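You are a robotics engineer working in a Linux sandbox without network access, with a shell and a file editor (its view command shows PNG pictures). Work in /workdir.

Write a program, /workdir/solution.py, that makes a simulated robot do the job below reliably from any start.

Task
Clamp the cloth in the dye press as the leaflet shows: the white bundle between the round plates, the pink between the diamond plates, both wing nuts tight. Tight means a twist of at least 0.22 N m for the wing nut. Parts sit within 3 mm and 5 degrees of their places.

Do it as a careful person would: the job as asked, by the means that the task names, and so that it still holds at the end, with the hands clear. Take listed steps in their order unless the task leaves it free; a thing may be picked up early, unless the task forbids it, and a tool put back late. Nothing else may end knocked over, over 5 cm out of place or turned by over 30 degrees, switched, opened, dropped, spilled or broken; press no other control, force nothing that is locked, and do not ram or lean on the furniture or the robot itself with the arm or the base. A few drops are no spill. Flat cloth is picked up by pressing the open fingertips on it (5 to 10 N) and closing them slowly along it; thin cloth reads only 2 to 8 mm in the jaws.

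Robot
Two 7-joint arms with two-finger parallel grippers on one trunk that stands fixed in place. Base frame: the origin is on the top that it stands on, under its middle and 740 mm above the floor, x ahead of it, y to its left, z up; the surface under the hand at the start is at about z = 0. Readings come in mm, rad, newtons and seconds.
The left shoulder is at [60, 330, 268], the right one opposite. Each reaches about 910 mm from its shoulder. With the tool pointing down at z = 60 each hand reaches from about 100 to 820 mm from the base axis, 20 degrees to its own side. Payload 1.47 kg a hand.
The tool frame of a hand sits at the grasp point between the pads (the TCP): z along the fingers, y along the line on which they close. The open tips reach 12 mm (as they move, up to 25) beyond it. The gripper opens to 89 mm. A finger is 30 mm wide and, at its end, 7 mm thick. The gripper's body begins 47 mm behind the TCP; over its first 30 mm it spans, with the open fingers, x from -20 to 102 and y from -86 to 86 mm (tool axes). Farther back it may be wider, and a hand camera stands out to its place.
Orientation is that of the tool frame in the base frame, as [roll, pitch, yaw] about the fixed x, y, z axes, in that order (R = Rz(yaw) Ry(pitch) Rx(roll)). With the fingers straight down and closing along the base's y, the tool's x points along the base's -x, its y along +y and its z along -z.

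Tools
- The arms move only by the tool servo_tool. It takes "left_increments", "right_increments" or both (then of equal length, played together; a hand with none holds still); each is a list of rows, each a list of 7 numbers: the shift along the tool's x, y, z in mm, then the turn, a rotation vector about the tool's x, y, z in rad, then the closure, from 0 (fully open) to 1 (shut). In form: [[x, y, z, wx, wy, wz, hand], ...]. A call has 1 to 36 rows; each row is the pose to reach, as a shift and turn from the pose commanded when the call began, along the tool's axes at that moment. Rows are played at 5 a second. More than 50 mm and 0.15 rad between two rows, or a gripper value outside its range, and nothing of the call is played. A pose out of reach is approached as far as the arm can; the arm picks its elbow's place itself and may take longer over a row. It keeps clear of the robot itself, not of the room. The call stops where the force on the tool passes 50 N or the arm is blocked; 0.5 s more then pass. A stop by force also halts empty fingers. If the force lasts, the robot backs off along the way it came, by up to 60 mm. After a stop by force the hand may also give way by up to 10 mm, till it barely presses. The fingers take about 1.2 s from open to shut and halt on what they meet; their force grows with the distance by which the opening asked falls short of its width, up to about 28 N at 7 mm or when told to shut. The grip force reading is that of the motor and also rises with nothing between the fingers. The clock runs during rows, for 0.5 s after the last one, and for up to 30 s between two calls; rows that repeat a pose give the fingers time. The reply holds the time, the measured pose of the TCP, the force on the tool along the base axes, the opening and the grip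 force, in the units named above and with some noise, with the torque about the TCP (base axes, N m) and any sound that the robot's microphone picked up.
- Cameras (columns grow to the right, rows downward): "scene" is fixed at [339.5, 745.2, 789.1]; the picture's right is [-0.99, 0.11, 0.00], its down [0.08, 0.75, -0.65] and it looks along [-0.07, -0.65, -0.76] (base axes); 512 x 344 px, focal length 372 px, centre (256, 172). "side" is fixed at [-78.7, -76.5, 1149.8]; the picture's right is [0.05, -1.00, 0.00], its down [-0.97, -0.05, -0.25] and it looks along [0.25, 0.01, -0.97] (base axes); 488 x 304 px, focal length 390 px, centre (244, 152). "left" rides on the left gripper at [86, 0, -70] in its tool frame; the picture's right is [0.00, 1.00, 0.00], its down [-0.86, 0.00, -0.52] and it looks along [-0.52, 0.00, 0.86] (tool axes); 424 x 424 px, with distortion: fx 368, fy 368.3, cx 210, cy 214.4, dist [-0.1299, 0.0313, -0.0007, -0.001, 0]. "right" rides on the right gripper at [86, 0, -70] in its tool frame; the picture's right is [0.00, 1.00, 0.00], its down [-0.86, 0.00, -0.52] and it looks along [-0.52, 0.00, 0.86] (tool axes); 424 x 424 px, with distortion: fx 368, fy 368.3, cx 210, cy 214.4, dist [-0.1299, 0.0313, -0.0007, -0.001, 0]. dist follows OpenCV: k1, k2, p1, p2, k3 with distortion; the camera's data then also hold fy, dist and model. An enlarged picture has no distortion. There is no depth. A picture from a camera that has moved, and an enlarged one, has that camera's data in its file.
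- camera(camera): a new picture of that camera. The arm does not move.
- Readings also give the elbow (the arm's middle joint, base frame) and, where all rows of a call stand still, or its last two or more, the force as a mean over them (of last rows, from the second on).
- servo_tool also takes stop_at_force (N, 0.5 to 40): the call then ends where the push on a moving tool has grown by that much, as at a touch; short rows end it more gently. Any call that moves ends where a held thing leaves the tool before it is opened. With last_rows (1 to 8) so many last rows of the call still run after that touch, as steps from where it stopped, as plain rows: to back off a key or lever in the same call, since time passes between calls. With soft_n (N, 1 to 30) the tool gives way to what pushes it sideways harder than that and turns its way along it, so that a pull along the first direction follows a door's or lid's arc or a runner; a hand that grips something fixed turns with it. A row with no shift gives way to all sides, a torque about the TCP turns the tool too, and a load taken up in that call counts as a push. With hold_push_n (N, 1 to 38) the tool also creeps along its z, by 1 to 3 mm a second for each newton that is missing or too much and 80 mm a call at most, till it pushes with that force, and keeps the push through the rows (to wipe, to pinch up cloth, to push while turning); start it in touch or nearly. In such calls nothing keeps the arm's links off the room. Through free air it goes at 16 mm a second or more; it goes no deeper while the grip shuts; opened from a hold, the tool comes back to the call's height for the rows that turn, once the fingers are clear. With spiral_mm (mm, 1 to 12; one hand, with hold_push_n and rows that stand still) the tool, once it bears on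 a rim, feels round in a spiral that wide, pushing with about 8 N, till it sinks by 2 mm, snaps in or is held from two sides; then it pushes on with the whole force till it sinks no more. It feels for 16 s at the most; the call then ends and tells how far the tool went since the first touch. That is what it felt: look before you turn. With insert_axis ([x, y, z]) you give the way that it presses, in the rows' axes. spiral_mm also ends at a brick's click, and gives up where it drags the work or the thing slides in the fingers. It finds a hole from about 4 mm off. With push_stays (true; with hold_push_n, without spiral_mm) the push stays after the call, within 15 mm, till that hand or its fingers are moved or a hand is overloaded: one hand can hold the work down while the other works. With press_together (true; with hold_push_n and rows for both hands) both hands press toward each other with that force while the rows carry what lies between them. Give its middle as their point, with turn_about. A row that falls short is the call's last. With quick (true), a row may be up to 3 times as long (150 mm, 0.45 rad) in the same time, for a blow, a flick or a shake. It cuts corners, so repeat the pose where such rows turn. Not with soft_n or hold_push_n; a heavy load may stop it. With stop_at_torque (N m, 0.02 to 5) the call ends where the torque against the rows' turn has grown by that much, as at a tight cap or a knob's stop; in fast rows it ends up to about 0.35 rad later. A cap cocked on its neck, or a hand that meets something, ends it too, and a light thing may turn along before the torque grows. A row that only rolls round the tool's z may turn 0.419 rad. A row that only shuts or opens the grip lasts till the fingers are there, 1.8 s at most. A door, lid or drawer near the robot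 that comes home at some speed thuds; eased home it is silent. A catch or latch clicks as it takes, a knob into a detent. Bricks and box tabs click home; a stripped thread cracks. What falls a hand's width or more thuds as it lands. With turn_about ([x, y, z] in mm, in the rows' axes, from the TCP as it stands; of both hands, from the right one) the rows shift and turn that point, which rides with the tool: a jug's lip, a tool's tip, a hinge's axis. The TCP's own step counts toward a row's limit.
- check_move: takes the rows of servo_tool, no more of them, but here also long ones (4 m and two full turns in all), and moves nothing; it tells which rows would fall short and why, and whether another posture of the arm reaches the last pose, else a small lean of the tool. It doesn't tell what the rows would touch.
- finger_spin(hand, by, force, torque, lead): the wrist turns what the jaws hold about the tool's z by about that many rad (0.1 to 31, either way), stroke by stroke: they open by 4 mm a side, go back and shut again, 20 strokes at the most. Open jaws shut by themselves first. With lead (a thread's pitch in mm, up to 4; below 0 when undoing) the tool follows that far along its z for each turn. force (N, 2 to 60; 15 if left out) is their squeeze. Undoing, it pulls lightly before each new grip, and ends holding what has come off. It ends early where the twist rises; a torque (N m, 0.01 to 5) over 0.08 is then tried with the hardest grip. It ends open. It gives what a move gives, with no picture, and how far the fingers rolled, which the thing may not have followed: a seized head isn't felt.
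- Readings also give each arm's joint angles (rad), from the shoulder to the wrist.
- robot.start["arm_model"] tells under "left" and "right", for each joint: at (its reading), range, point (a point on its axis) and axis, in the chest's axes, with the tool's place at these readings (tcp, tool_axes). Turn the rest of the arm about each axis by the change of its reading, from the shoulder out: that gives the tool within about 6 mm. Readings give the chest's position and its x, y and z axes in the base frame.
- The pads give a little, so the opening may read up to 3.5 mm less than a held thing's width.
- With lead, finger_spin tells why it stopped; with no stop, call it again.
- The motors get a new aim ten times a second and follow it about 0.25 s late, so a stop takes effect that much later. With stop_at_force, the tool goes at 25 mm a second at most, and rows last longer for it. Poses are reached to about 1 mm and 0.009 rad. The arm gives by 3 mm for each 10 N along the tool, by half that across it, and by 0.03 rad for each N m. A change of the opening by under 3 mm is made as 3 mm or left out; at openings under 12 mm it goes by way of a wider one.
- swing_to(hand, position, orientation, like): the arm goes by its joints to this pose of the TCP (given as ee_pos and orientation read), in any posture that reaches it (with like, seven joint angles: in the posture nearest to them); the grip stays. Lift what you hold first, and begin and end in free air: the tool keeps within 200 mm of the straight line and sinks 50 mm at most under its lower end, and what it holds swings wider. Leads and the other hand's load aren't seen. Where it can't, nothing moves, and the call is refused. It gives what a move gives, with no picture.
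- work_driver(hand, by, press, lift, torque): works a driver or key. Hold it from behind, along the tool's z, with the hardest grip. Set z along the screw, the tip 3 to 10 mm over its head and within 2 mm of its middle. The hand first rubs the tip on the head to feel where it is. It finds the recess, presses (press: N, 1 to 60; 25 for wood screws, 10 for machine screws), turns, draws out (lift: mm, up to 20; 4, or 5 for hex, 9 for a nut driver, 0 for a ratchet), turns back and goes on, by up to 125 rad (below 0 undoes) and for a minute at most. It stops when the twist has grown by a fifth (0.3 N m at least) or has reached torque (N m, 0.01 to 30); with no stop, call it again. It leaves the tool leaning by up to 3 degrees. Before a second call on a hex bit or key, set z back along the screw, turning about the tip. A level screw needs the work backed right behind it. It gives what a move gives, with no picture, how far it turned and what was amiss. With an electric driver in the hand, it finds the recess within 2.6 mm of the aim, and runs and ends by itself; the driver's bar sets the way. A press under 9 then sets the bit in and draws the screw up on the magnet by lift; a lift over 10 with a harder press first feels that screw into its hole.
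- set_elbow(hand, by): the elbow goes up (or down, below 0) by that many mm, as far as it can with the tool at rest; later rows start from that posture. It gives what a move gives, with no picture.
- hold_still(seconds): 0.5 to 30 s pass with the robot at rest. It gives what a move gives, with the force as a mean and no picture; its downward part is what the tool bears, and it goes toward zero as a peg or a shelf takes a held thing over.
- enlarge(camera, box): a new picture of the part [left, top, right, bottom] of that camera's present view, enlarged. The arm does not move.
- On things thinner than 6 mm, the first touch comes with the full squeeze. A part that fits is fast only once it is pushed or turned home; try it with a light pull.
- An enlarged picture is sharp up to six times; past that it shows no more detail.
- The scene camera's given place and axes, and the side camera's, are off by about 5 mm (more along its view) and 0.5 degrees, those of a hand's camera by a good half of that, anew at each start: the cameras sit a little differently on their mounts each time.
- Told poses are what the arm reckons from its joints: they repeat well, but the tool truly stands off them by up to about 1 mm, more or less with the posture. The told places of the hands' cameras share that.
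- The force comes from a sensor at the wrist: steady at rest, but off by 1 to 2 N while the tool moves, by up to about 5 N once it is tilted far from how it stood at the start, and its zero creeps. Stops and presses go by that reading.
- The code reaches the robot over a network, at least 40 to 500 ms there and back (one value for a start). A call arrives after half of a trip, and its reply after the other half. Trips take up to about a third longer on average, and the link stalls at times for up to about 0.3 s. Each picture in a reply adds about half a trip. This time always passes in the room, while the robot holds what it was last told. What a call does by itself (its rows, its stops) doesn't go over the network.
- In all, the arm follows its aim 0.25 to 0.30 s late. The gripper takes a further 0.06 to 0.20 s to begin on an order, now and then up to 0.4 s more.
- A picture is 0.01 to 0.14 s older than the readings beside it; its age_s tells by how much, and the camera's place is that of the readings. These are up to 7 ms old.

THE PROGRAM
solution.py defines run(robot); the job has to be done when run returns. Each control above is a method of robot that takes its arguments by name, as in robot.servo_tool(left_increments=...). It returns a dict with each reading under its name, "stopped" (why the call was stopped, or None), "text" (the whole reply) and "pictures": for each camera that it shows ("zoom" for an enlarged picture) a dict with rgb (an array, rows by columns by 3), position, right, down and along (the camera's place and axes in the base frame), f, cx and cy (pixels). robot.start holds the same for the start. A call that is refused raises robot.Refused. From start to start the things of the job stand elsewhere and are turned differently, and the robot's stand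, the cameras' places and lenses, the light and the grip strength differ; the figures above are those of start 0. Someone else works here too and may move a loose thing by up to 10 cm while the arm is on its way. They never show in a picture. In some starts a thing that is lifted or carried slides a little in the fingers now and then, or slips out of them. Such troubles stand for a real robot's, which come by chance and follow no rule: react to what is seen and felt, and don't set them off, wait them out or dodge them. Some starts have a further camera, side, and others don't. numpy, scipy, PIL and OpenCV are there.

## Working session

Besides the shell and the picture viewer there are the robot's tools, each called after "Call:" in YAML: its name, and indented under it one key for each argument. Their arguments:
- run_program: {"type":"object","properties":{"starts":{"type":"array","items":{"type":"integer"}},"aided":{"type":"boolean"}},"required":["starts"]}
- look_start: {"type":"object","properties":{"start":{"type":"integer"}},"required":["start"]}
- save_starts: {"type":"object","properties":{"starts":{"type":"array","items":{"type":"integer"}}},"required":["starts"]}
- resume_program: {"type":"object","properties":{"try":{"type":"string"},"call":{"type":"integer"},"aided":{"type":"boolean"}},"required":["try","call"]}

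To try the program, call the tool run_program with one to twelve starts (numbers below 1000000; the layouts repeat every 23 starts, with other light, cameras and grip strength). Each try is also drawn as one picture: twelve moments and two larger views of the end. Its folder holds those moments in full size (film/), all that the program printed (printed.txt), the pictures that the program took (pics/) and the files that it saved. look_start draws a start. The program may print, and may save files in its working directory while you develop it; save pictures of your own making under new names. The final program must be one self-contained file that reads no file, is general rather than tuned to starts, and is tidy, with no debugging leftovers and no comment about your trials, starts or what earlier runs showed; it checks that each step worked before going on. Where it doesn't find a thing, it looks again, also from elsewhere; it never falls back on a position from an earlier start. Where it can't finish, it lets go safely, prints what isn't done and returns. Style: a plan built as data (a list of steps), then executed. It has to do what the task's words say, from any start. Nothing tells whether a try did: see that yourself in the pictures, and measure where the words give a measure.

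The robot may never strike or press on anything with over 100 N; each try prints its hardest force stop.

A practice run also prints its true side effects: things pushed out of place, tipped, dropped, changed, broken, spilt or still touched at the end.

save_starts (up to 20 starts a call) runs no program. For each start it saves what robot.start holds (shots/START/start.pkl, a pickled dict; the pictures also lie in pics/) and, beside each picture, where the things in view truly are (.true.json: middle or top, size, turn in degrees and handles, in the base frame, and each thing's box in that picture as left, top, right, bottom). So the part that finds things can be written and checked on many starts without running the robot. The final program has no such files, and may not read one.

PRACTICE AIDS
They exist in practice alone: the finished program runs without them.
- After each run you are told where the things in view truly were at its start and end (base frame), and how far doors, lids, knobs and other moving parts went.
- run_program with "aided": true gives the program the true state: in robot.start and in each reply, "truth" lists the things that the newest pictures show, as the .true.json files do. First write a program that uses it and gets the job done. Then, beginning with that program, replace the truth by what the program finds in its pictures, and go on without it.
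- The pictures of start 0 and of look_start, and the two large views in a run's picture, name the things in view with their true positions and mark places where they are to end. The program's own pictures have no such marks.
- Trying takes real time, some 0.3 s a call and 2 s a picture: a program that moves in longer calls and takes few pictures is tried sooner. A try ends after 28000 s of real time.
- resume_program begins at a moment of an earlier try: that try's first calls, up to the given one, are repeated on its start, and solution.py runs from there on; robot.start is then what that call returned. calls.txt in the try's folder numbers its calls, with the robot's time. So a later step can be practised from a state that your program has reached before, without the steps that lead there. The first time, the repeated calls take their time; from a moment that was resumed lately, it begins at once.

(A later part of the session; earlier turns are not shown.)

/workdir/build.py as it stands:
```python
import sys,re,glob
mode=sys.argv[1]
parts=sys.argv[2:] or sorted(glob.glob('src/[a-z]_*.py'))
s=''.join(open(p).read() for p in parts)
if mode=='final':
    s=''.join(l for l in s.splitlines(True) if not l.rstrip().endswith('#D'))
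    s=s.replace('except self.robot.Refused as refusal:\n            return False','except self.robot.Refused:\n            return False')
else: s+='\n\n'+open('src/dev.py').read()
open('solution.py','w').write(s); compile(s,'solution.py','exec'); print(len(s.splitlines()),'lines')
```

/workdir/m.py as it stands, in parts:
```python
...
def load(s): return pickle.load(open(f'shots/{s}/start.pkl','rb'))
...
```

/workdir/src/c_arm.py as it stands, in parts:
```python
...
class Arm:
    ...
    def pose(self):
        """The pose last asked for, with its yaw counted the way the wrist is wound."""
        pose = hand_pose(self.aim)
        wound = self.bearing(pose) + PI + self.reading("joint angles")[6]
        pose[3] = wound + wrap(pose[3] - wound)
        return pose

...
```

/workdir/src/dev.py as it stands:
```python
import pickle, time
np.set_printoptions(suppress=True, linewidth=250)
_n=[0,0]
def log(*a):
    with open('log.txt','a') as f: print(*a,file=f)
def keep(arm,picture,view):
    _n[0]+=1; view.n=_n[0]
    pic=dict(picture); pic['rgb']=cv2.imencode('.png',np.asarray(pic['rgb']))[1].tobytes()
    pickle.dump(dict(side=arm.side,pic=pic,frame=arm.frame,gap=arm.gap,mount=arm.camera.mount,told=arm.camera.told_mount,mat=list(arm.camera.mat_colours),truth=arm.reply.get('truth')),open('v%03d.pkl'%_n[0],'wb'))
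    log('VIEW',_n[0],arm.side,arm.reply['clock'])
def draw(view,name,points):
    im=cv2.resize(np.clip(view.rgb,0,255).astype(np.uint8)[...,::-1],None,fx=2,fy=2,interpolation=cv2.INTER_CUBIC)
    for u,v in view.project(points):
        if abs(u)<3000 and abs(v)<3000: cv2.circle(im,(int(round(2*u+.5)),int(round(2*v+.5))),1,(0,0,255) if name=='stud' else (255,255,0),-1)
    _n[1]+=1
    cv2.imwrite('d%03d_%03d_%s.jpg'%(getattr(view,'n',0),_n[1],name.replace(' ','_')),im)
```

```bash
cd /workdir && cat src/e_job.py
```

```text
# ----------------------------------------------------------------------------------------- the job

@dataclass(frozen=True)
class Step:
    title: str
    action: str
    kind: Kind = None
    level: float = 0.0      # height of the part's underside once it sits in the press
    stud: int = 0           # -1 or 1 for a part that goes on one stud

    @property
    def seat(self):
        return shift(self.stud * STUD_OFFSET, 0, self.level)


PLAN = [
    Step("look over the table", "survey"),
    Step("find the press and room to work round it", "prepare_press"),
    Step("first round plate", "fit_part", ROUND, 11),
    Step("white bundle", "fit_part", WHITE, 20),
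    Step("second round plate", "fit_part", ROUND, 38),
    Step("first diamond plate", "fit_part", DIAMOND, 47),
    Step("pink bundle", "fit_part", PINK, 56),
    Step("second diamond plate", "fit_part", DIAMOND, 74),
    Step("clamp bar", "fit_part", BAR, 83),
    Step("first washer", "fit_part", WASHER, 95, -1),
    Step("second washer", "fit_part", WASHER, 95, 1),
    Step("put on the first wing nut", "fit_part", NUT, THREAD_START, -1),
    Step("put on the second wing nut", "fit_part", NUT, THREAD_START, 1),
    Step("tighten the first wing nut", "tighten", NUT, 103, -1),
    Step("tighten the second wing nut", "tighten", NUT, 103, 1),
]

SURVEY_POSES = [(300, 520, 400, 1.3), (400, 520, 400, PI), (420, 150, 400, PI), (270, 150, 400, 0.0)]
SEARCH_POSES = [(330, 330, 330, PI), (330, 0, 330, 2.2), (170, 90, 330, 1.9), (200, 600, 330, -1.9),
                (400, 380, 330, -1.2)]
PARKING_POSE = (200, 680, 330, PI)
SPIN_OPENING = 52.0
ATTEMPTS = 6


def on_side_of(arm, x, y, z, yaw):
    return np.array([x, arm.outward * y, z, arm.outward * yaw, 0.0])


def around(points, radius):
    return (np.reshape(points, (-1, 1, 3)) + box_points(*[(-radius, radius)] * 3)).reshape(-1, 3)


def cheapest(options):
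    """The options of finite cost, cheapest first and without their costs."""
    return [option[1:] for option in sorted((o for o in options if o[0] < np.inf), key=lambda o: o[0])]


class Job:
    def __init__(self, robot):
        self.robot = robot
        self.arms = [Arm(robot, side) for side in SHOULDERS]
        self.working = None
        self.table = Table()

    # Getting about

    def use(self, arm):
        """Make this the arm that works, and park the other one."""
        if self.working not in (None, arm):
            self.travel(self.working, on_side_of(self.working, *PARKING_POSE))
        self.working = arm

    def way(self, arm, start, goal):
        """A route that passes over everything on the table."""
        if self.table.press is None:
            return arm.route(start, goal, 330.0)
        relief = self.table.relief()
        for level in np.arange(TRAVEL_HEIGHT, 400, 30):
            poses = arm.route(start, goal, level)
            across = [p for p in poses if min(distance(p, start), distance(p, goal)) > 1 or p[2] >= level]
            if all(relief.clearance(arm, pose, arm.gap, arm.held) > 6 for pose in across):
                break
        return poses

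    def travel(self, arm, goal):
        poses = self.way(arm, arm.pose, goal)
        if not arm.can_follow(poses):
            middle = arm.unwound(on_side_of(arm, 350, 250, 330, PI))
            detour = self.way(arm, arm.pose, middle) + self.way(arm, middle, goal)
            if not arm.can_follow(detour):
                raise Trouble(f"the {arm.side} arm finds no way")
            poses = detour
        arm.follow(poses)

    def can_visit(self, arm, *visits):
        """Whether the arm can go through each list of poses in turn, coming back to its first pose."""
        legs, here = [], arm.pose
        for first, *rest in visits:
            legs.append(self.way(arm, here, first))
            here = legs[-1][-1]
            legs += [[moved(pose, yaw=here[3] - first[3])] for pose in rest + rest[-2::-1] + [first]]
        return arm.can_follow(*legs)

    def cost(self, arm, poses, gap, relief):
        """How awkward these poses are for the arm; infinite if one is out of reach or meets something."""
        strain = max(arm.strain(pose) for pose in poses)
        if strain == np.inf or any(relief.clearance(arm, pose, gap) < 0 for pose in poses):
            return np.inf
        return strain

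    def go_and_see(self, arm, points, lowest=200.0):
        """Bring the hand to a place nearby from which its camera sees all these points."""
        lens, here, middle, relief = arm.lens, arm.pose, points.mean(0), self.table.relief()
        blind = lens.hull(finger_points(arm.gap, 1)) | lens.hull(finger_points(arm.gap, -1))
        if arm.held:
            blind |= lens.silhouette(arm.held.kind.shape, arm.held.pose)
        blind = cv2.dilate(blind, disc(8), borderValue=1)
        options = []
        for turned, z, left, slope in product(np.arange(-7, 9) * PI / 8, lowest + np.arange(0, 161, 40),
                                              (0, -60, 60, -110, 110), (0.25, 0.37, 0.5)):
            pose = moved(np.array([*middle[:2], z, here[3] + turned, 0.0]), left=left,
                         ahead=CAMERA_PLACE[0] - slope * (z - CAMERA_PLACE[2] - middle[2]))
            pixels = lens.project(apply(np.linalg.inv(hand_frame(pose)), points))
            if not sample(blind, pixels[None], outside=1).any():
                effort = abs(arm.unwound(pose)[3] - here[3]) + z / 100 + abs(left) / 100 + distance(pose, here) / 300
                options.append((effort + self.cost(arm, [moved(pose, up=-10)], arm.gap, relief), pose))
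        for pose, in cheapest(options)[:40:4]:
            poses = self.way(arm, here, pose)
            if arm.can_follow(poses):
                return arm.follow(poses)
        raise Trouble("no place to look from")

    # Finding things

    def wanted(self):
        """How many of each kind are still to go onto the press."""
        kinds = [step.kind for step in PLAN if step.action == "fit_part"][len(self.table.stacked):]
        return {kind: kinds.count(kind) for kind in kinds}

    def keep_likeliest(self):
        best_first = sorted(self.table.loose, key=lambda thing: -thing.score)
        self.table.loose = [thing for kind, count in self.wanted().items()
                            for thing in [thing for thing in best_first if thing.kind is kind][:count]]

    def fixed_views(self):
        for name in ("scene", "side"):
            if name in self.robot.start["pictures"]:
                picture = self.robot.camera(camera=name)["pictures"][name]
                yield View(picture, Camera(camera_frame(picture)))

    def tour(self, poses):
        """Views from these poses by the one arm, and from their mirror images by the other."""
        for arm in sorted(self.arms, key=lambda arm: arm is not self.working):
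            self.use(arm)
            for pose in poses:
                route = self.way(arm, arm.pose, on_side_of(arm, *pose))
                if arm.can_follow(route):
                    arm.follow(route)
                    yield arm.look()

    def survey(self, step):
        table = self.table
        for arm in sorted(self.arms, key=lambda arm: -arm.outward * arm.pose[1]):
            arm.follow(arm.route(arm.pose, on_side_of(arm, *SURVEY_POSES[0]), 400.0))
        for view in self.tour(SURVEY_POSES):
            table.note_bare(view)
            table.note_parts(view, [BASE, *self.wanted()], trust=0.95)
        table.leaflet = find_leaflet(table.chart, table.bare)
        bases = [thing for thing in table.loose if thing.kind is BASE]
        if not bases:
            bases = [thing for view in self.tour(SEARCH_POSES) for thing in detect(view, BASE)]
        if not bases:
            raise Trouble("the press is not to be seen")
        table.press = max(bases, key=lambda thing: thing.score).pose
        self.keep_likeliest()
        log('SURVEY', [(t.kind.name, np.round(t.middle).tolist(), round(t.score, 2)) for t in table.loose]); cv2.imwrite('relief.png', (np.sqrt(table.relief().heights) * 13).clip(0, 255).astype(np.uint8)); pickle.dump((table.bare, table.leaflet), open('table.pkl', 'wb'))  #D

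    def search(self, kind):
        """Look all over the table for a part of this kind."""
        for views, trust in ((self.tour(SURVEY_POSES[::-1]), 0.95), (self.tour(SEARCH_POSES), 0.95),
                             (self.fixed_views(), 0.8)):
            for view in views:
                if self.table.note_parts(view, [kind], trust):
                    return
        raise Trouble(f"no {kind.name} is to be seen")

    def measure_press(self, arm):
        """Fix the press's pose by the tips of both studs. Gives the view that showed them."""
        table = self.table
        for height in (300.0, 380.0, None):
            self.go_and_see(arm, around(table.studs(), 7))
            view = arm.look(np.vstack([around(table.studs(), 16), table.studs(40.0)]))
            tips = [find_stud(view, stud, 6.0) for stud in table.studs()]
            if all(tip is not None for tip in tips) and abs(distance(*tips) - 2 * STUD_OFFSET) < 1.5:
                (x, y, _), (dx, dy, _) = np.mean(tips, axis=0), tips[1] - tips[0]
                table.press = flat_pose(x, y, np.arctan2(dy, dx))
                log('PRESS', arm.side, round(x, 2), round(y, 2), round(np.degrees(np.arctan2(dy, dx)), 2), round(distance(*tips), 2))  #D
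                return view
            if height:
                self.go_and_see(arm, apply(table.press, BASE.shape.points[::10]), height)
                bases = detect(arm.look(), BASE)
                if bases:
                    pose = max(bases, key=lambda thing: thing.score).pose
                    table.press = pose @ turn("z", PI * (pose[:3, 0] @ table.press[:3, 0] < 0))
        raise Trouble("the studs of the press are not to be seen")

    # Room round the press

    def sweeps(self, stud, relief):
        """Ways to turn a nut on this stud, best first: the arm, the yaw to start at and the stroke."""
        yaws, options = np.arange(0, 2 * PI, PI / 12), []
        for arm in self.arms:
            costs = [self.cost(arm, [np.array([*stud[:2], z, yaw, 0.0]) for z in (120, TRAVEL_HEIGHT)],
                               SPIN_OPENING, relief) for yaw in yaws]
            for first, count in product(range(len(yaws)), (12, 6)):
                wind = arm.wrist(np.array([*stud[:2], 120, yaws[first], 0.0]))[1]
                stroke = count * PI / 12
                if wind - stroke > -PI:
                    effort = abs(wind - stroke / 2) / 5 + 3 * (stroke < PI) + 0.2 * (arm is not self.working)
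                    options.append((effort + max(costs[first - k] for k in range(count + 1)), arm, yaws[first], stroke))
        return cheapest(options)

    def prepare_press(self, step):
        """Measure the press, and slide it a little if a stud stands too near something to work there."""
        table = self.table
        self.use(min(self.arms, key=lambda arm: abs(distance(arm.shoulder, table.press[:3, 3]) - 420)
                     + 100 * (arm is not self.working)))
        self.measure_press(self.working)
        relief = table.relief(press=False)
        if all(self.sweeps(stud, relief) for stud in table.studs()):
            return
        for length, angle in product((24, 32, 40), np.arange(0, 2 * PI, PI / 8)):
            slide = length * np.array([np.cos(angle), np.sin(angle), 0])
            room = table.chart.read(relief.room, apply(table.press, BASE.shape.points) + slide).min()
            if room >= 8 and all(self.sweeps(stud + share * slide, relief)
                                 for stud in table.studs() for share in (0.85, 1.0)):
                self.slide_press(slide, relief)
                self.measure_press(self.working)
                return
        raise Trouble("there is no room to work round the press")

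    def slide_press(self, slide, relief):
        base = Thing(BASE, self.table.press)
        offset = np.r_[slide, 0, 0]
        options = []
        for arm, yaw in product(self.arms, grip_yaws(base)):
            pose = Grip(yaw, ahead=-19.0).pose(base)
            options.append((self.cost(arm, [pose, pose + offset], FULL_GAP, relief), arm, pose))
        for arm, pose in cheapest(options):
            self.use(arm)
            if self.can_visit(arm, [at_height(pose, TRAVEL_HEIGHT), pose, pose + offset]):
                arm.opening = FULL_GAP
                self.travel(arm, at_height(pose, TRAVEL_HEIGHT))
                arm.move(at_height(pose, 70))
                if arm.feel(pose, 4.0, 4.0):
                    raise Trouble("the hand met the press")
                arm.set_jaws(0.0)
                arm.feel(pose + offset, 25.0, 3.0)
                self.let_go(arm)
                return
        raise Trouble("the press can't be slid to where there is room")

    # Taking a part

    def seatings(self, arm, step, in_hand, relief):
        """The poses of the hand that put a part, held like this, in its place; best first, with their costs."""
        options = []
        for yaw in np.arange(0, 2 * PI, PI / 8 if step.kind.pivot else PI):
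            pose = hand_pose(self.table.press @ step.seat @ turn("z", yaw) @ np.linalg.inv(in_hand))
            cost = self.cost(arm, [pose, at_height(pose, TRAVEL_HEIGHT)], step.kind.width + 12, relief)
            options.append((cost + abs(arm.wrist(pose)[1]) / 10, pose))
        return sorted((option for option in options if option[0] < np.inf), key=lambda option: option[0])

    def seating_costs(self, step):
        """For each arm that can put this step's part in its place: the cost, and the pose there."""
        model = Thing(step.kind, np.eye(4))
        in_hand = np.linalg.inv(hand_frame(fitting_grips(model)[0].pose(model)))
        relief = self.table.relief(press=False)
        return {arm: found[0] for arm in self.arms if (found := self.seatings(arm, step, in_hand, relief))}

    def grip_cost(self, arm, thing, grip, relief):
        poses = approach_to(grip.pose(thing))
        awkward = 2 * abs(grip.tilt) + abs(grip.ahead) / 60 + abs(arm.wrist(poses[0])[1]) / 10
        return awkward + self.cost(arm, poses, grip.opening(thing.kind), relief)

    def handy_places(self, arm, held, z, tilt, relief, fitters=()):
        """Poses of the hand that set a held part down in the open, where one of the fitters can go on with it."""
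        chart, origin = self.table.chart, self.table.press[:3, 3]
        spots = box_points((120, 460), (-480, 480), (0, 0), 20)
        room = chart.read(relief.room, spots)
        costs = np.linalg.norm(spots - origin, axis=1) / 6 - np.minimum(room, 70)
        costs += abs(np.linalg.norm(spots[:, :2] - arm.shoulder[:2], axis=1) - 350) / 4
        gap = held.kind.length + 13 if held.kind.pivot else held.kind.width + 13
        for spot in spots[[index for index in np.argsort(costs) if room[index] > held.kind.width / 2 + 12]][:150]:
            options = []
            for yaw in np.arange(0, 2 * PI, PI / 6):
< truncated lines 294-296 >
...rame(pose) @ held.pose)
                if after.upright:
                    after.pose = flat_pose(*spot[:2], heading(after.pose))
                if chart.read(relief.room, apply(after.pose, held.kind.shape.points)).min() < 12:
                    continue
                cost = self.cost(arm, approach_to(moved(pose, up=1)), gap, relief)
                if cost < 1 and fitters:
                    takers = product(fitters, fitting_grips(after)[::3 if after.kind is WASHER else 1])
                    takers = [*takers, *product(self.arms, righting_grips(after))]
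                    cost += min(self.cost(taker, approach_to(grip.pose(after)), gap + 8, relief)
                                for taker, grip in takers)
                if cost < 1:
                    options.append((cost + abs(arm.wrist(pose)[1]) / 5, pose))
            yield from (pose for pose, in cheapest(options)[:1])

    def choose_move(self, step):
        """The next move toward having this step's part in a hand.

        Gives the arm, the part, the grip, and where to set the part down, or None if it can go onto the press.
        """
        table, fitters = self.table, self.seating_costs(step)
        if not fitters:
            raise Trouble("neither arm gets to the press")
        things = [thing for thing in table.loose if thing.kind is step.kind]
        reliefs = {thing: table.relief(without=thing) for thing in things}

        def ranked(grips, extra):
            return cheapest((extra[arm] + 0.3 * (arm is not self.working) + 3 * (1 - thing.score)
                             + distance(thing.middle, table.press[:3, 3]) / 500
                             + self.grip_cost(arm, thing, grip, reliefs[thing]), arm, thing, grip)
                            for thing in things for grip in grips(thing) for arm in extra)

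        for arm, thing, grip in ranked(fitting_grips, {arm: fitters[arm][0] for arm in fitters})[:8]:
            self.use(arm)
            seat = fitters[arm][1]
            if self.can_visit(arm, approach_to(grip.pose(thing)), [at_height(seat, TRAVEL_HEIGHT), seat]):
                return arm, thing, grip, None
        either = dict.fromkeys(self.arms, 0.0)
        for arm, thing, grip in ranked(righting_grips, either) + ranked(shifting_grips, either)[:20]:
            pose = grip.pose(thing)
            self.use(arm)
            if not self.can_visit(arm, approach_to(pose)):
                continue
            held = Thing(thing.kind, np.linalg.inv(hand_frame(pose)) @ thing.pose)
            down = Grip(grip.yaw, TILT_TO_STAND, endwise=True).pose(thing) if grip.tilt == TILT_TO_TAKE else pose
            for place in islice(self.handy_places(arm, held, down[2], down[4], reliefs[thing], fitters), 0, 9, 3):
                if self.can_visit(arm, approach_to(pose), approach_to(place)):
                    return arm, thing, grip, place
        for thing in things:
            table.forget(thing)
        raise Trouble(f"the {step.kind.name} is out of reach")

    def recognise(self, view, thing):
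        """Bring a part's pose up to date from a view; False if it is no longer there."""
        pose, support = fit([view], thing.kind, thing.pose, search=4.0)
        filled, _ = likeness(view, thing.kind, pose)
        log('recognise', thing.kind.name, np.round(pose[:3, 3], 2), np.round(pose[:3, 3] - thing.pose[:3, 3], 2), round(np.degrees(heading(pose)), 1), round(support, 2), round(filled, 2)); draw(view, thing.kind.name, apply(pose, thing.kind.shape.points))  #D
        if support + filled < 1.25:
            return False
        thing.pose = pose
        return True

    def pick(self, arm, thing, grip):
        """Take a part. False if it turns out to lie elsewhere or otherwise, so that a new choice is needed."""
        table, kind = self.table, thing.kind
        log('PICK', arm.side, kind.name, np.round(thing.middle), grip)  #D
        arm.opening = grip.opening(kind)
        self.travel(arm, approach_to(grip.pose(thing))[0])
        view = arm.look()
        table.forget(thing)
        seen = table.note_parts(view, self.wanted())
        same = [other for other in seen if other.kind is kind and distance(other.middle, thing.middle) < 12]
        if same:
            turned = abs(wrap(grip.pose(same[0])[3] - grip.pose(thing)[3]))
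            if same[0].pose[:3, 2] @ thing.pose[:3, 2] < 0.95 or turned > 0.3:
                return False
            thing = same[0]
        present = bool(same) or self.recognise(view, thing)
        table.forget(thing)
        if present:
            arm.move(approach_to(grip.pose(thing))[1], 35.0)
            present = self.recognise(arm.look(around(thing.middle, 22) if kind.pivot else None), thing)
        if not present:
            if not any(other.kind is kind and distance(other.middle, thing.middle) < 130 for other in table.loose):
                self.look_round(arm, kind, thing.middle)
            return False
        pose = grip.pose(thing)
        arm.move(backed_off(pose, 26))
        if arm.feel(pose, 5.0, 5.0) and arm.frame[2, 3] > pose[2] + 2:
            raise Trouble(f"the fingers met something above the {kind.name}")
        arm.set_jaws(0.0 if kind.holes else kind.width - 9)
        arm.rest()
        log('gripped', arm.gap, arm.reading('finger_force'), arm.reading('ft_force'))  #D
        if not 10 < arm.gap < grip.width(kind) + 4 or arm.gap < arm.opening + 1.5:
            raise Trouble(f"the fingers missed the {kind.name}")
        arm.held = Thing(kind, np.linalg.inv(arm.frame) @ thing.pose)
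        arm.held.pose[1, 3] -= arm.held.middle[1]
        far, near, _ = approach_to(arm.pose)
        arm.follow(between(arm.pose, near, 13.0) + between(near, far, 30.0))
        return True

    def look_round(self, arm, kind, place):
        """Look for a part near where it was last known to be."""
        self.go_and_see(arm, np.r_[place[:2], 0] + box_points((-90, 90), (-90, 90), (0, 0)), 280.0)
        self.table.note_parts(arm.look(), self.wanted())
        self.keep_likeliest()

    def let_go(self, arm):
        arm.held = None
        arm.set_jaws(max(arm.gap + 12, arm.opening))
        arm.aim = arm.frame
        far, near, here = approach_to(arm.pose)
        if here[2] < TRAVEL_HEIGHT - 1:
            arm.follow(between(here, near, 13.0) + between(near, at_height(far, max(far[2], near[2])), 35.0))

    def set_down(self, arm, place):
        log('SETDOWN', np.round(place, 2))  #D
        far, near, _ = approach_to(place)
        self.travel(arm, far)
        arm.move(moved(place, up=near[2] - place[2]), 30.0)
        if not (arm.feel(moved(place, up=4), 3.0, 5.0) or arm.feel(moved(place, up=-6), 2.5, 1.2)):
            raise Trouble("the table was not felt")
        thing = Thing(arm.held.kind, arm.frame @ arm.held.pose)
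        if thing.upright:
            thing.pose = flat_pose(*thing.pose[:2, 3], heading(thing.pose))
        self.table.loose.append(thing)
        self.let_go(arm)

    def fetch(self, step):
        """Get this step's part into a hand that can put it in its place. Gives the arm."""
        for _ in range(10):
            if not any(thing.kind is step.kind for thing in self.table.loose):
                self.search(step.kind)
            arm, thing, grip, place = self.choose_move(step)
            if self.pick(arm, thing, grip):
                if place is None:
                    return arm
                self.set_down(arm, place)
        raise Trouble(f"the {step.kind.name} could not be taken")

    # Putting a part on the press

    def sight(self, arm, step):
        """From just beside the part's place, see how it sits in the fingers and where the nearest stud is."""
        table, kind = self.table, step.kind
        relief = table.relief(press=False)
        seatings = self.seatings(arm, step, arm.held.pose, relief)
        asides = [(36, 0), (30, -25), (30, 25)] if kind.pivot else [(0, -36), (0, 36)]
        options = cheapest((3 * cost + self.cost(arm, [pose], arm.gap, relief) + distance(pose, arm.pose) / 500, pose)
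                           for cost, seat in seatings
                           for pose in (moved(at_height(seat, TRAVEL_HEIGHT), *aside) for aside in asides))
        if not options:
            raise Trouble(f"the {kind.name} can't be brought to the press like this")
        self.travel(arm, options[0][0])
        camera = apply(arm.frame, CAMERA_PLACE)
        stud = table.studs()[(step.stud + 1) // 2] if step.stud else min(table.studs(), key=lambda s: distance(s, camera))
        close_up = np.vstack([around(stud, 14), around(apply(arm.frame, arm.held.middle), 20)])
        view = arm.look(close_up if kind.pivot else None)
        frame = view.carrier
        pose, _ = fit([view], kind, frame @ arm.held.pose, (8, 2, 0.3, 0, 0.01, 0.1), 8.0, frame[:3, :3])
        pose, support = fit([view], kind, pose, (4, 2, 1.0, 0, 0.05, 0.1), 3.0, frame[:3, :3])
        _h = np.linalg.inv(frame) @ pose; log('INHAND', kind.name, np.round(_h[:3, 3], 2), 'change', np.round(_h[:3, 3] - arm.held.pose[:3, 3], 2), np.round(Rotation.from_matrix(_h[:3, :3] @ arm.held.pose[:3, :3].T).as_rotvec(), 3), round(support, 2), np.round(likeness(view, kind, pose), 2)); draw(view, 'held', apply(pose, kind.shape.points))  #D
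        if support < 0.4:
            raise Trouble(f"the {kind.name} does not sit in the fingers as it should")
        arm.held.pose = np.linalg.inv(frame) @ pose
        tip = find_stud(view, stud, 4.0)
        if tip is None or distance(tip, stud) > 2.5:
            return None
        table.press = shift(*(tip - stud)) @ table.press
        yaws = np.arange(0, 2 * PI, PI / 8 if kind.pivot else PI)
        poses = [hand_pose(table.press @ step.seat @ turn("z", yaw) @ np.linalg.inv(arm.held.pose)) for yaw in yaws]
        return min(poses, key=lambda pose: abs(wrap(pose[3] - arm.pose[3])))

    def lower(self, arm, step, seat):
        """Lower the held part to its place; False if it doesn't get past the tips of the studs."""
        entry = seat[2] + (STUD_TOP - step.level if step.kind.holes else 8)
        arm.move(at_height(seat, arm.pose[2]), 15.0)
        arm.move(at_height(seat, entry + 4), 10.0 if step.kind.holes else 25.0)
        arm.trim(at_height(seat, entry + 4))
        seat = at_height(arm.pose, seat[2])
        free = arm.reading("ft_force")
        stages = [(entry - 6, 1.2), (seat[2] + 4, 5.0), (seat[2] - 4, 1.2)]
        for _ in range(5):
            any(arm.feel(at_height(seat, z), 4.0, pace) for z, pace in stages if z < arm.pose[2] - 1)
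            push = arm.reading("ft_force") - free
            log('LOWER', step.title, 'left', round(arm.frame[2, 3] - seat[2], 2), 'entry', round(arm.frame[2, 3] - entry, 2), push)  #D
            if arm.frame[2, 3] < seat[2] + 2:
                return True
            seat[:2] = arm.frame[:2, 3] + np.clip(0.15 * push[:2], -0.6, 0.6)
        arm.move(at_height(arm.pose, TRAVEL_HEIGHT), 8.0)
        return False

    def place(self, arm, step):
        measured = step.kind.holes < 2
        for _ in range(4):
            if not measured:
                self.measure_press(arm)
            seat = self.sight(arm, step)
            if seat is not None and self.lower(arm, step, seat):
                return self.let_go(arm)
            measured = False
        raise Trouble(f"the {step.kind.name} does not go onto the press")

    def seen_in_place(self, arm, step):
        """The step's part as it is seen on the press, or None if it is not there."""
        view, kind = self.measure_press(arm), step.kind
        best = None
        for yaw in np.arange(0, PI, PI / 12 if kind is NUT else PI):
            pose, support = fit([view], kind, self.table.press @ step.seat @ turn("z", yaw), search=2 if kind.holes else 6)
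            core = (view.silhouette(kind.shape, pose) > 0) & (view.hidden == 0)
            score = support + view.colours[kind.colour][core].sum() / max(core.sum(), 1)
            if best is None or score > best.score:
                best = Thing(kind, pose, score)
        _o = np.linalg.inv(self.table.press @ step.seat) @ best.pose; log('INPLACE', step.title, np.round(_o[:3, 3], 2), round(np.degrees(heading(_o)), 1), round(best.score, 2)); draw(view, 'placed', apply(best.pose, kind.shape.points))  #D
        return best if best.score > 1.2 else None

    def fit_part(self, step):
        arm = self.fetch(step)
        self.place(arm, step)
        part = self.seen_in_place(arm, step)
        if part is None:
            raise Trouble(f"the {step.kind.name} is not on the press")
        self.table.stacked.append(Thing(step.kind, np.linalg.inv(self.table.press) @ part.pose))

    # Tightening

    def tighten(self, step):
        table = self.table
        nut = next(part for part in table.stacked if part.kind is NUT and part.pose[0, 3] * step.stud > 0)
        stud = apply(table.press @ step.seat, [0, 0, 0])
        arm, yaw, stroke = self.sweeps(stud, table.relief(press=False))[0]
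        self.use(arm)
        arm.opening = SPIN_OPENING
        self.measure_press(arm)
        stud = apply(table.press @ step.seat, [0, 0, 0])
        start = arm.unwound(np.array([*stud[:2], nut.pose[2, 3] + tip_reach(16) + 2, yaw, 0.0]))
        behind = (start[3] - heading(table.press @ nut.pose)) % stroke
        self.travel(arm, at_height(moved(start, yaw=-behind), TRAVEL_HEIGHT))
        arm.feel(moved(start, yaw=-behind), 4.0, 5.0)
        arm.trim(moved(start, yaw=-behind))
        start[:2] = arm.pose[:2]
        for count in range(30):
            arm.set_jaws(0.0)
            if arm.play(between(arm.pose, moved(start, yaw=-stroke), 1.0, 0.27), stop_at_torque=0.1):
                break
            arm.set_jaws(SPIN_OPENING)
            arm.follow(between(arm.pose, start, 1.0, 0.4))
            start[2] = max(start[2] - THREAD_PITCH * stroke / (2 * PI), step.level + tip_reach(16) + 2)
            arm.move(start)
        for _ in range(40):
            arm.rest()
            log('TORQUE', count, round(hand_pose(arm.frame)[3], 3), arm.reading('moment'), arm.reading('ft_force'), arm.gap, [(k, v) for k, v in arm.reply.items() if 'sound' in k or 'mean' in k])  #D
            if abs(arm.reading("moment")[2]) > 0.36:
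                break
            arm.play([moved(arm.pose, yaw=-0.04)])
        arm.opening = SPIN_OPENING
        self.let_go(arm)

    # Running the plan

    def recover(self):
        raise SystemExit

    def carry_out(self, plan):
        for index, step in enumerate(plan):
            for _ in range(ATTEMPTS):
                try:
                    log('STEP', step.title, max(a.reply['clock'] for a in self.arms), round(time.process_time()), time.strftime('%X'))  #D
                    getattr(self, step.action)(step)
                    break
                except Trouble as trouble:
                    log('TROUBLE', trouble)  #D
                    print(f"{step.title}: {trouble}")
                    return


def run(robot):
    Job(robot).carry_out(PLAN)
```

```bash
cd /workdir && python3 -c "
import pickle,numpy as np
for s in range(0,24):
    d=pickle.load(open(f'shots/{s}/start.pkl','rb'))
    print(s,[ (np.round(d[a+'_ee_pos']).tolist(), round(d[a+'_orientation'][2],2), np.round(d[a+'_joint angles'],1).tolist()) for a in ('left','right')])
d=pickle.load(open('shots/12/start.pkl','rb'))
for a in ('left','right'):
    print(d['arm_model'][a])
"; ls runs/008_start12 runs/008_start12/*/ | head -40
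```

```text
0 [([432.0, 165.0, 268.0], -3.14, [0.7, -0.2, -0.2, 2.2, -0.1, 1.2, -2.7]), ([385.0, -257.0, 320.0], 3.14, [1.3, -0.8, -0.7, 2.2, -0.5, 1.5, -2.4])]
1 [([369.0, 133.0, 322.0], -3.14, [1.1, -0.4, -0.4, 2.1, -0.2, 1.4, -2.4]), ([370.0, -131.0, 342.0], 3.14, [1.0, -0.4, -0.3, 2.1, -0.1, 1.4, -2.4])]
2 [([360.0, 291.0, 320.0], -3.14, [1.2, -0.9, -0.7, 2.3, -0.5, 1.6, -2.4]), ([390.0, -29.0, 319.0], 3.14, [0.8, -0.1, -0.0, 1.9, -0.0, 1.4, -2.4])]
3 [([357.0, 160.0, 356.0], 3.14, [1.1, -0.5, -0.4, 2.1, -0.2, 1.5, -2.4]), ([371.0, -125.0, 385.0], 3.14, [1.0, -0.4, -0.3, 1.9, -0.1, 1.6, -2.5])]
4 [([368.0, 132.0, 325.0], -3.14, [1.1, -0.4, -0.4, 2.1, -0.2, 1.4, -2.4]), ([371.0, -124.0, 337.0], 3.14, [1.1, -0.4, -0.4, 2.1, -0.2, 1.4, -2.4])]
5 [([347.0, 181.0, 341.0], 3.14, [1.1, -0.6, -0.4, 2.2, -0.3, 1.5, -2.4]), ([376.0, -109.0, 360.0], 3.14, [1.0, -0.3, -0.3, 2.0, -0.1, 1.5, -2.4])]
6 [([383.0, 83.0, 367.0], -3.14, [0.6, -0.2, 0.0, 1.9, 0.0, 1.5, -2.5]), ([406.0, -335.0, 308.0], 3.14, [1.1, -0.7, -0.8, 2.2, -0.5, 1.5, -2.7])]
7 [([403.0, 514.0, 329.0], 3.14, [-0.6, -0.3, 0.1, 2.1, 0.0, 1.4, 2.6]), ([463.0, 2.0, 294.0], 3.14, [0.5, 0.2, 0.2, 1.7, -0.0, 1.3, -2.4])]
8 [([409.0, 311.0, 400.0], 3.14, [1.4, -0.8, -0.8, 1.9, -0.6, 1.8, -2.5]), ([382.0, -89.0, 379.0], 3.14, [0.8, -0.2, -0.2, 1.9, -0.0, 1.5, -2.5])]
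9 [([431.0, 169.0, 274.0], -3.14, [0.7, -0.3, -0.2, 2.2, -0.1, 1.2, -2.7]), ([418.0, -200.0, 269.0], 3.14, [1.4, -0.5, -0.9, 2.2, -0.4, 1.3, -2.4])]
10 [([462.0, 14.0, 268.0], 3.14, [0.4, 0.1, 0.3, 1.8, -0.0, 1.2, -2.4]), ([345.0, -475.0, 352.0], 3.14, [-1.0, -0.6, 0.3, 2.2, 0.2, 1.5, 2.5])]
11 [([413.0, 210.0, 297.0], -3.13, [0.7, -0.4, -0.3, 2.2, -0.1, 1.3, -2.7]), ([375.0, -111.0, 296.0], 3.14, [1.0, -0.3, -0.3, 2.2, -0.1, 1.3, -2.4])]
12 [([362.0, 150.0, 352.0], -3.14, [1.1, -0.5, -0.4, 2.1, -0.2, 1.5, -2.4]), ([342.0, -190.0, 368.0], -3.14, [1.1, -0.6, -0.4, 2.1, -0.2, 1.6, -2.4])]
13 [([416.0, 334.0, 278.0], 3.14, [-0.9, -0.6, 0.7, 2.3, 0.4, 1.3, 2.8]), ([540.0, -47.0, 263.0], -3.14, [0.0, 0.3, 0.6, 1.6, -0.2, 1.3, -2.5])]
14 [([409.0, 216.0, 305.0], 3.14, [0.7, -0.4, -0.3, 2.2, -0.1, 1.3, -2.7]), ([357.0, -162.0, 354.0], 3.14, [1.1, -0.5, -0.4, 2.1, -0.2, 1.5, -2.4])]
15 [([452.0, 301.0, 261.0], 3.14, [1.2, -0.5, -0.9, 2.2, -0.4, 1.3, -2.7]), ([460.0, -46.0, 343.0], 3.14, [0.5, 0.0, 0.1, 1.7, -0.0, 1.4, -2.5])]
16 [([352.0, 173.0, 330.0], -3.14, [1.1, -0.6, -0.4, 2.2, -0.2, 1.5, -2.4]), ([428.0, -175.0, 268.0], 3.14, [1.4, -0.4, -0.9, 2.2, -0.4, 1.3, -2.4])]
17 [([404.0, 225.0, 314.0], -3.14, [0.6, -0.4, -0.3, 2.2, -0.1, 1.4, -2.7]), ([436.0, -156.0, 254.0], -3.14, [1.5, -0.3, -0.9, 2.2, -0.3, 1.2, -2.5])]
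18 [([386.0, -64.0, 345.0], 3.14, [0.8, 0.1, 0.1, 1.6, -0.0, 1.5, -2.3]), ([391.0, -462.0, 325.0], -3.14, [-1.1, -0.5, 0.5, 2.2, 0.2, 1.4, 2.5])]
19 [([390.0, -31.0, 299.0], 3.14, [0.7, 0.0, 0.1, 1.8, -0.0, 1.3, -2.3]), ([398.0, -527.0, 297.0], -3.14, [-1.0, -0.3, 0.4, 2.1, 0.1, 1.3, 2.5])]
20 [([349.0, 304.0, 376.0], 3.14, [1.1, -0.8, -0.6, 2.1, -0.4, 1.7, -2.5]), ([388.0, -49.0, 340.0], 3.14, [0.2, -0.2, 0.4, 1.9, 0.1, 1.4, -2.5])]
21 [([389.0, 43.0, 328.0], -3.14, [0.6, -0.1, 0.1, 1.9, 0.0, 1.4, -2.4]), ([414.0, -348.0, 302.0], -3.14, [-1.0, -0.6, 0.7, 2.2, 0.4, 1.4, 2.7])]
22 [([373.0, 120.0, 342.0], 3.14, [1.1, -0.4, -0.4, 2.1, -0.1, 1.4, -2.4]), ([466.0, -168.0, 273.0], -3.14, [1.8, -0.5, -1.2, 2.0, -0.5, 1.3, -2.3])]
23 [([449.0, 112.0, 276.0], 3.14, [0.6, -0.1, -0.0, 2.0, -0.0, 1.2, -2.6]), ([390.0, -250.0, 305.0], 3.14, [1.3, -0.7, -0.8, 2.2, -0.5, 1.5, -2.4])]
{'at': [1.07128, -0.47229, -0.40719, 2.0944, -0.17942, 1.48824, -2.42007], 'range': [[-3.05433, 3.05433], [-2.02458, 2.05949], [-3.05433, 3.05433], [-0.05236, 3.15905], [-3.05433, 3.05433], [-1.65806, 3.10669], [-3.05433, 3.05433]], 'point': [[60.0, 330.0, 0.0], [60.0, 330.0, 0.0], [-3.8, 447.0, 261.0], [35.0, 419.3, 282.9], [305.6, 200.6, 330.2], [305.6, 200.6, 330.2], [362.5, 150.3, 233.1]], 'axis': [[0.0, 0.0, -1.0], [0.8779, 0.4789, 0.0], [0.2179, -0.3993, -0.8906], [0.6372, 0.7494, -0.1802], [-0.7492, 0.6571, 0.0836], [0.6592, 0.7519, -0.0024], [0.0024, 0.0011, 1.0]], 'slides': [False, False, False, False, False, False, False], 'tcp': [362.2, 150.2, 83.3], 'tool_axes': [[-1.0, -0.0017, 0.0024], [-0.0017, 1.0, -0.0011], [-0.0024, -0.0011, -1.0]]}
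{'at': [1.09851, -0.61662, -0.4311, 2.12616, -0.24487, 1.58773, -2.40663], 'range': [[-3.05433, 3.05433], [-2.02458, 2.05949], [-3.05433, 3.05433], [-0.05236, 3.15905], [-3.05433, 3.05433], [-1.65806, 3.10669], [-3.05433, 3.05433]], 'point': [[60.0, -330.0, 0.0], [60.0, -330.0, 0.0], [-17.1, -480.9, 239.1], [20.2, -456.2, 266.7], [285.8, -241.2, 347.4], [285.8, -241.2, 347.4], [342.1, -190.3, 250.4]], 'axis': [[0.0, 0.0, 1.0], [-0.8905, 0.455, 0.0], [-0.2631, -0.5149, 0.8159], [-0.6539, 0.7169, 0.2416], [0.7414, 0.6708, 0.0163], [-0.6709, 0.7415, -0.0009], [0.0001, -0.0011, -1.0]], 'slides': [False, False, False, False, False, False, False], 'tcp': [342.1, -190.4, 100.6], 'tool_axes': [[-1.0, -0.0004, -0.0001], [-0.0004, 1.0, -0.0011], [0.0001, -0.0011, -1.0]]}
runs/008_start12:
calls.txt
film
film.png
log.txt
pics
printed.txt
solution.py

runs/008_start12/film/:
00_0s.png
01_0s.png
02_0s.png
03_0s.png
04_0s.png
05_0s.png
06_4s.png
07_4s.png
08_4s.png
09_4s.png
10_4s.png
11_4s.png

runs/008_start12/pics/:
000_left.json
000_left.png
000_right.json
000_right.png
000_scene.json
000_scene.png
000_side.json
000_side.png
```

```bash
cd /workdir && sed -i 's/wound = self.bearing(pose) + PI + self.reading("joint angles")\[6\]/wound = self.bearing(pose) + PI + self.outward * self.reading("joint angles")[6]/' src/c_arm.py && python3 build.py dev
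```

```text
1528 lines
```

Call:
run_program:
  starts: [12]

```text
start 12: the program ran to its end; ended at 81 s after 53 calls; force stops 0; side effects: none; picture: runs/009_start12/film.png
truly, at the start (base frame, mm): dye press base middle [211.0, -13.0, 59.0], turned -75.0 degrees; round plate middle [214.0, 189.0, 5.0], turned -91.0 degrees; white cloth bundle middle [353.0, 354.0, 9.0], turned 104.0 degrees; round plate middle [334.0, 205.0, 5.0], turned -104.0 degrees; diamond plate middle [189.0, -221.0, 5.0], turned -119.0 degrees; pink cloth bundle middle [376.0, -397.0, 9.0], turned -125.0 degrees; diamond plate middle [330.0, -209.0, 5.0], turned -100.0 degrees; clamp bar middle [377.0, 18.0, 6.0], turned -92.0 degrees; thick washer middle [51.0, 137.0, 4.0], turned 173.0 degrees; thick washer middle [82.0, -35.0, 4.0], turned 44.0 degrees; wing nut middle [314.0, 18.0, 10.0], turned 19.0 degrees; wing nut middle [316.0, -50.0, 10.0], turned 20.0 degrees; leaflet middle [564.0, 89.0, 133.0], turned -104.0 degrees; sealed dye tub middle [515.0, 380.0, 42.0], turned -101.0 degrees; sealed dye tub middle [515.0, -380.0, 42.0], turned -74.0 degrees
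truly, at the end (base frame, mm): dye press base middle [211.0, -13.0, 59.0], turned -75.0 degrees; round plate middle [221.0, 190.0, 5.0], turned -95.0 degrees; white cloth bundle middle [353.0, 354.0, 9.0], turned 104.0 degrees; round plate middle [334.0, 205.0, 5.0], turned -104.0 degrees; diamond plate middle [189.0, -221.0, 5.0], turned -119.0 degrees; pink cloth bundle middle [376.0, -397.0, 9.0], turned -125.0 degrees; diamond plate middle [330.0, -209.0, 5.0], turned -100.0 degrees; clamp bar middle [377.0, 18.0, 6.0], turned -92.0 degrees; thick washer middle [51.0, 137.0, 4.0], turned 173.0 degrees; thick washer middle [82.0, -35.0, 4.0], turned 44.0 degrees; wing nut middle [314.0, 18.0, 10.0], turned 19.0 degrees; wing nut middle [316.0, -50.0, 10.0], turned 20.0 degrees; sealed dye tub middle [355.0, 550.0, 42.0], turned -110.0 degrees; leaflet middle [564.0, 89.0, 133.0], turned -104.0 degrees; sealed dye tub middle [515.0, 380.0, 42.0], turned -101.0 degrees; wound wool ball middle [335.0, 970.0, 32.0], turned 60.0 degrees
first round plate: the right arm was stopped: stopped in row 7 (right hand): the held thing left the tool; the commanded pose is now the measured one
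```

```bash
cd /workdir && cut -c1-260 runs/009_start12/log.txt; ls runs/009_start12
```

```text
STEP look over the table 0.0 0 11:10:41
  play r 3.9 16 [ 300.   -520.    400.      4.98    0.  ] err [-0.1  0.3  0.2] F [ 0.   0.1 -0.2] M [-0.02  0.    0.  ] gap 88.8 q7 -1.927   
  play l 7.7 12 [300.  520.  400.    1.3   0. ] err [ 0.3 -0.9 -0.3] F [0.1 0.  0.1] M [ 0.    0.01 -0.01] gap 88.8 q7 -1.951   
check left [300.  520.  400.    1.3   0. ] every row is in reach
  play l 9.4 1 [300.  520.  400.    1.3   0. ] err [-0.5  0.3 -0.3] F [-0.1  0.1  0.1] M [-0.01 -0.01  0.  ] gap 88.8 q7 -1.953   
VIEW 1 left 10.4
check left [400.   520.   400.     3.14   0.  ] every row is in reach
  play l 14.9 15 [400.   520.   400.     3.14   0.  ] err [0.3 0.6 0.1] F [-0.3 -0.1 -0.1] M [ 0.01 -0.05 -0.01] gap 88.8 q7 -0.36   
VIEW 2 left 16.0
seen white bundle [354.7 354.1   9. ] 104.5 True 0.77
seen washer [383.9 365.7  12. ] 104.7 False 0.69
check left [420.   150.   400.     3.14   0.  ] every row is in reach
  play l 20.4 10 [420.   150.   400.     3.14   0.  ] err [0.1 0.9 0.2] F [-0.3  0.1 -0.1] M [-0.02 -0.05  0.  ] gap 88.8 q7 0.447   
calib 3 [-3.41  1.82  1.33  0.86  1.43  3.14 22.11  0.53  0.69] 0.16926874381800872
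VIEW 3 left 21.4
seen dye press base [210.5 -13.3   5.5] 104.4 True 1.0
seen round plate [212.1 189.1   4.5] 88.6 True 0.74
seen round plate [332.1 206.6   4.5] 75.3 True 0.91
seen white bundle [352.4 353.3   9. ] 104.1 True 0.78
seen clamp bar [374.3  17.    6. ] 89.0 True 0.83
seen wing nut [313.4  18.1  10. ] 19.9 True 0.9
seen wing nut [315.4 -49.6  10. ] 20.5 True 0.89
check left [270. 150. 400.   0.   0.] every row is in reach
  play l 29.5 27 [270. 150. 400.   0.   0.] err [-0.3  0.4  0. ] F [ 0.1  0.3 -0.1] M [-0.03  0.01  0.01] gap 88.8 q7 -2.278   
calib 4 [-2.93  1.18  1.36  0.33  1.16  2.69 21.66  0.9   0.3 ] 0.18891151317083654
VIEW 4 left 30.5
seen round plate [334.5 205.5   4.5] 76.3 True 0.99
seen round plate [213.7 188.7   4.5] 88.7 True 0.99
seen white bundle [353.3 353.1   9. ] 104.2 True 0.9
seen clamp bar [377.1  18.5   6. ] 88.2 True 0.95
seen wing nut [313.8  18.4  10. ] 19.6 True 0.89
seen wing nut [315.8 -49.3  10. ] 19.7 True 0.93
check left [200.   680.   330.     3.14   0.  ] every row is in reach
  play l 37.7 27 [200.   680.   330.     3.14   0.  ] err [-0.1  0.4  0.2] F [-0.2  0.3  0.1] M [-0.03 -0.04  0.01] gap 88.8 q7 -0.794   
check right [ 300.   -520.    400.      4.98    0.  ] every row is in reach
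  play r 38.6 1 [ 300.   -520.    400.      4.98    0.  ] err [-0.1  0.3  0.2] F [-0.1  0.  -0.3] M [ 0.   -0.02  0.  ] gap 88.8 q7 -1.927   
VIEW 5 right 39.6
check right [ 400.   -520.    400.      3.14    0.  ] every row is in reach
  play r 43.8 15 [ 400.   -520.    400.      3.14    0.  ] err [0.4 0.6 0.7] F [-0.2 -0.1 -0.1] M [ 0.01 -0.04 -0.01] gap 88.8 q7 -0.34   
VIEW 6 right 44.9
seen pink bundle [ 373.7 -398.     9. ] 55.1 True 0.93
check right [ 420.   -150.    400.      3.14    0.  ] every row is in reach
  play r 48.9 10 [ 420.   -150.    400.      3.14    0.  ] err [ 0.2 -0.8  0.4] F [-0.1 -0.2 -0.1] M [ 0.03 -0.02 -0.01] gap 88.8 q7 0.449   
calib 3 [ 1.74  1.82 -1.25  1.52 -0.26  1.28 21.28  1.96  0.17] 0.1517156959979502
VIEW 7 right 49.9
seen dye press base [211.5 -14.3   5.5] 104.5 True 0.98
seen diamond plate [ 189.9 -221.9    4.5] 61.3 True 0.97
seen diamond plate [ 328.8 -210.5    4.5] 80.5 True 0.88
seen pink bundle [ 375.1 -397.7    9. ] 54.9 True 0.96
seen clamp bar [375.6  17.    6. ] 87.2 True 0.82
seen wing nut [313.  -50.3  10. ] 20.2 True 0.79
seen wing nut [314.2  17.   10. ] 18.2 True 0.91
check right [ 270.   -150.    400.      6.28    0.  ] every row is in reach
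  play r 58.1 27 [ 270.   -150.    400.      6.28    0.  ] err [-0.1  0.   0.8] F [-0.1 -0.2 -0.2] M [ 0.04 -0.02 -0.01] gap 88.8 q7 -2.257   
calib 4 [ 1.45  1.9  -1.44  1.49  0.46  2.33 20.22  1.01  1.14] 0.26581494540951667
VIEW 8 right 59.1
seen dye press base [211.8 -13.2   5.5] 104.6 True 0.9
seen diamond plate [ 331.6 -209.6    4.5] 79.7 True 0.96
seen pink bundle [ 375.1 -399.     9. ] 55.1 True 0.95
seen clamp bar [378.1  17.2   6. ] 88.3 True 0.94
seen wing nut [316.4 -50.1  10. ] 20.6 True 0.74
seen wing nut [315.1  17.5  10. ] 19.1 True 0.85
leaflet [  0.87 472.   112.    -0.24]
SURVEY [('round plate', [214.0, 189.0, 4.0], np.float64(0.94)), ('round plate', [335.0, 206.0, 4.0], np.float64(0.94)), ('white bundle', [353.0, 353.0, 9.0], np.float64(0.85)), ('diamond plate', [190.0, -222.0, 5.0], np.float64(0.92)), ('diamond plate', [332.0
STEP find the press and room to work round it 59.1 7 11:11:26
check right [258.52 -13.27 200.     6.28   0.  ] every row is in reach
  play r 63.1 8 [258.52 -13.27 200.     6.28   0.  ] err [0.2 0.3 0.3] F [-0.2 -0.1  0.1] M [ 0.02 -0.03  0.  ] gap 88.8 q7 -2.094   
VIEW 9 right 64.2
stud [228.51 -78.26 118.  ] [ 1.3 -0.1  0. ] 0.6
stud [194.58  52.47 118.  ] [0.75 0.85 0.  ] 0.59
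PRESS right 211.55 -12.89 104.55 135.06
STEP first round plate 64.2 8 11:11:29
check right [210.54  -9.02 168.     4.97  -0.  ] every row is in reach
PICK right round plate [214. 189.   4.] Grip(yaw=np.float64(4.690033737475881), tilt=0.0, ahead=-4.0, endwise=False)
check right [213.8  192.65 168.     4.69  -0.  ] every row is in reach
  play r 68.4 15 [213.8  192.65 168.     4.69  -0.  ] err [ 0.4 -0.   0.4] F [-0.2 -0.4 -0.2] M [ 0.05 -0.05 -0.01] gap 64.8 q7 -0.271   
calib 5 [ 1.55  2.62 -1.21  2.15  0.32  2.22 20.44  1.25  0.82] 0.22912060221044328
VIEW 10 right 69.5
seen round plate [214.7 188.5   4.5] 88.6 True 0.96
  play r 71.8 4 [214.83 192.48  62.19   4.69  -0.  ] err [0.4 0.3 0.2] F [-0.1 -0.1 -0.1] M [ 0.02 -0.02  0.  ] gap 64.8 q7 -0.267   
calib 6 [ 1.42  2.38 -1.17  1.92  0.42  2.19 20.46  1.28  0.79] 0.20393164724390545
VIEW 11 right 72.9
recognise round plate [214.78 188.46   0.  ] [ 0.05 -0.03  0.  ] 88.6 0.84 0.94
  play r 73.9 1 [214.88 192.45  50.19   4.69  -0.  ] err [0.9 0.1 0.5] F [-0.2 -0.4  0. ] M [ 0.05 -0.03 -0.01] gap 64.8 q7 -0.269   
  play r 75.7 6 [214.88 192.45  24.19   4.69  -0.  ] err [0.5 0.4 0.6] F [ 0.  -0.3 -0.1] M [0.04 0.   0.  ] gap 64.8 q7 -0.265 {'stop_at_force': 5.0}  
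  play r 77.7 1 [214.88 192.45  24.19   4.69  -0.  ] err [0.5 0.3 0.6] F [-0.1 -0.3  0. ] M [ 0.06 -0.01  0.  ] gap 52.1 q7 -0.262   
gripped 52.1 27.4 [-0.2 -0.5  0.8]
  play r 80.7 7 [214.88 192.45 168.     4.69  -0.  ] err [  0.1   0.1 -12.8] F [-0.2  0.  -0.2] M [ 0.   -0.04 -0.01] gap 13.7 q7 -0.257  stopped in row 7 (right hand): the held thing left the tool; the commanded pose is now the SHORT
TROUBLE the right arm was stopped: stopped in row 7 (right hand): the held thing left the tool; the commanded pose is now the measured one
calls.txt
d009_001_stud.jpg
d009_002_stud.jpg
d011_003_round_plate.jpg
film
film.png
log.txt
pics
printed.txt
relief.png
solution.py
table.pkl
v001.pkl
v002.pkl
v003.pkl
v004.pkl
v005.pkl
v006.pkl
v007.pkl
v008.pkl
v009.pkl
v010.pkl
v011.pkl
```

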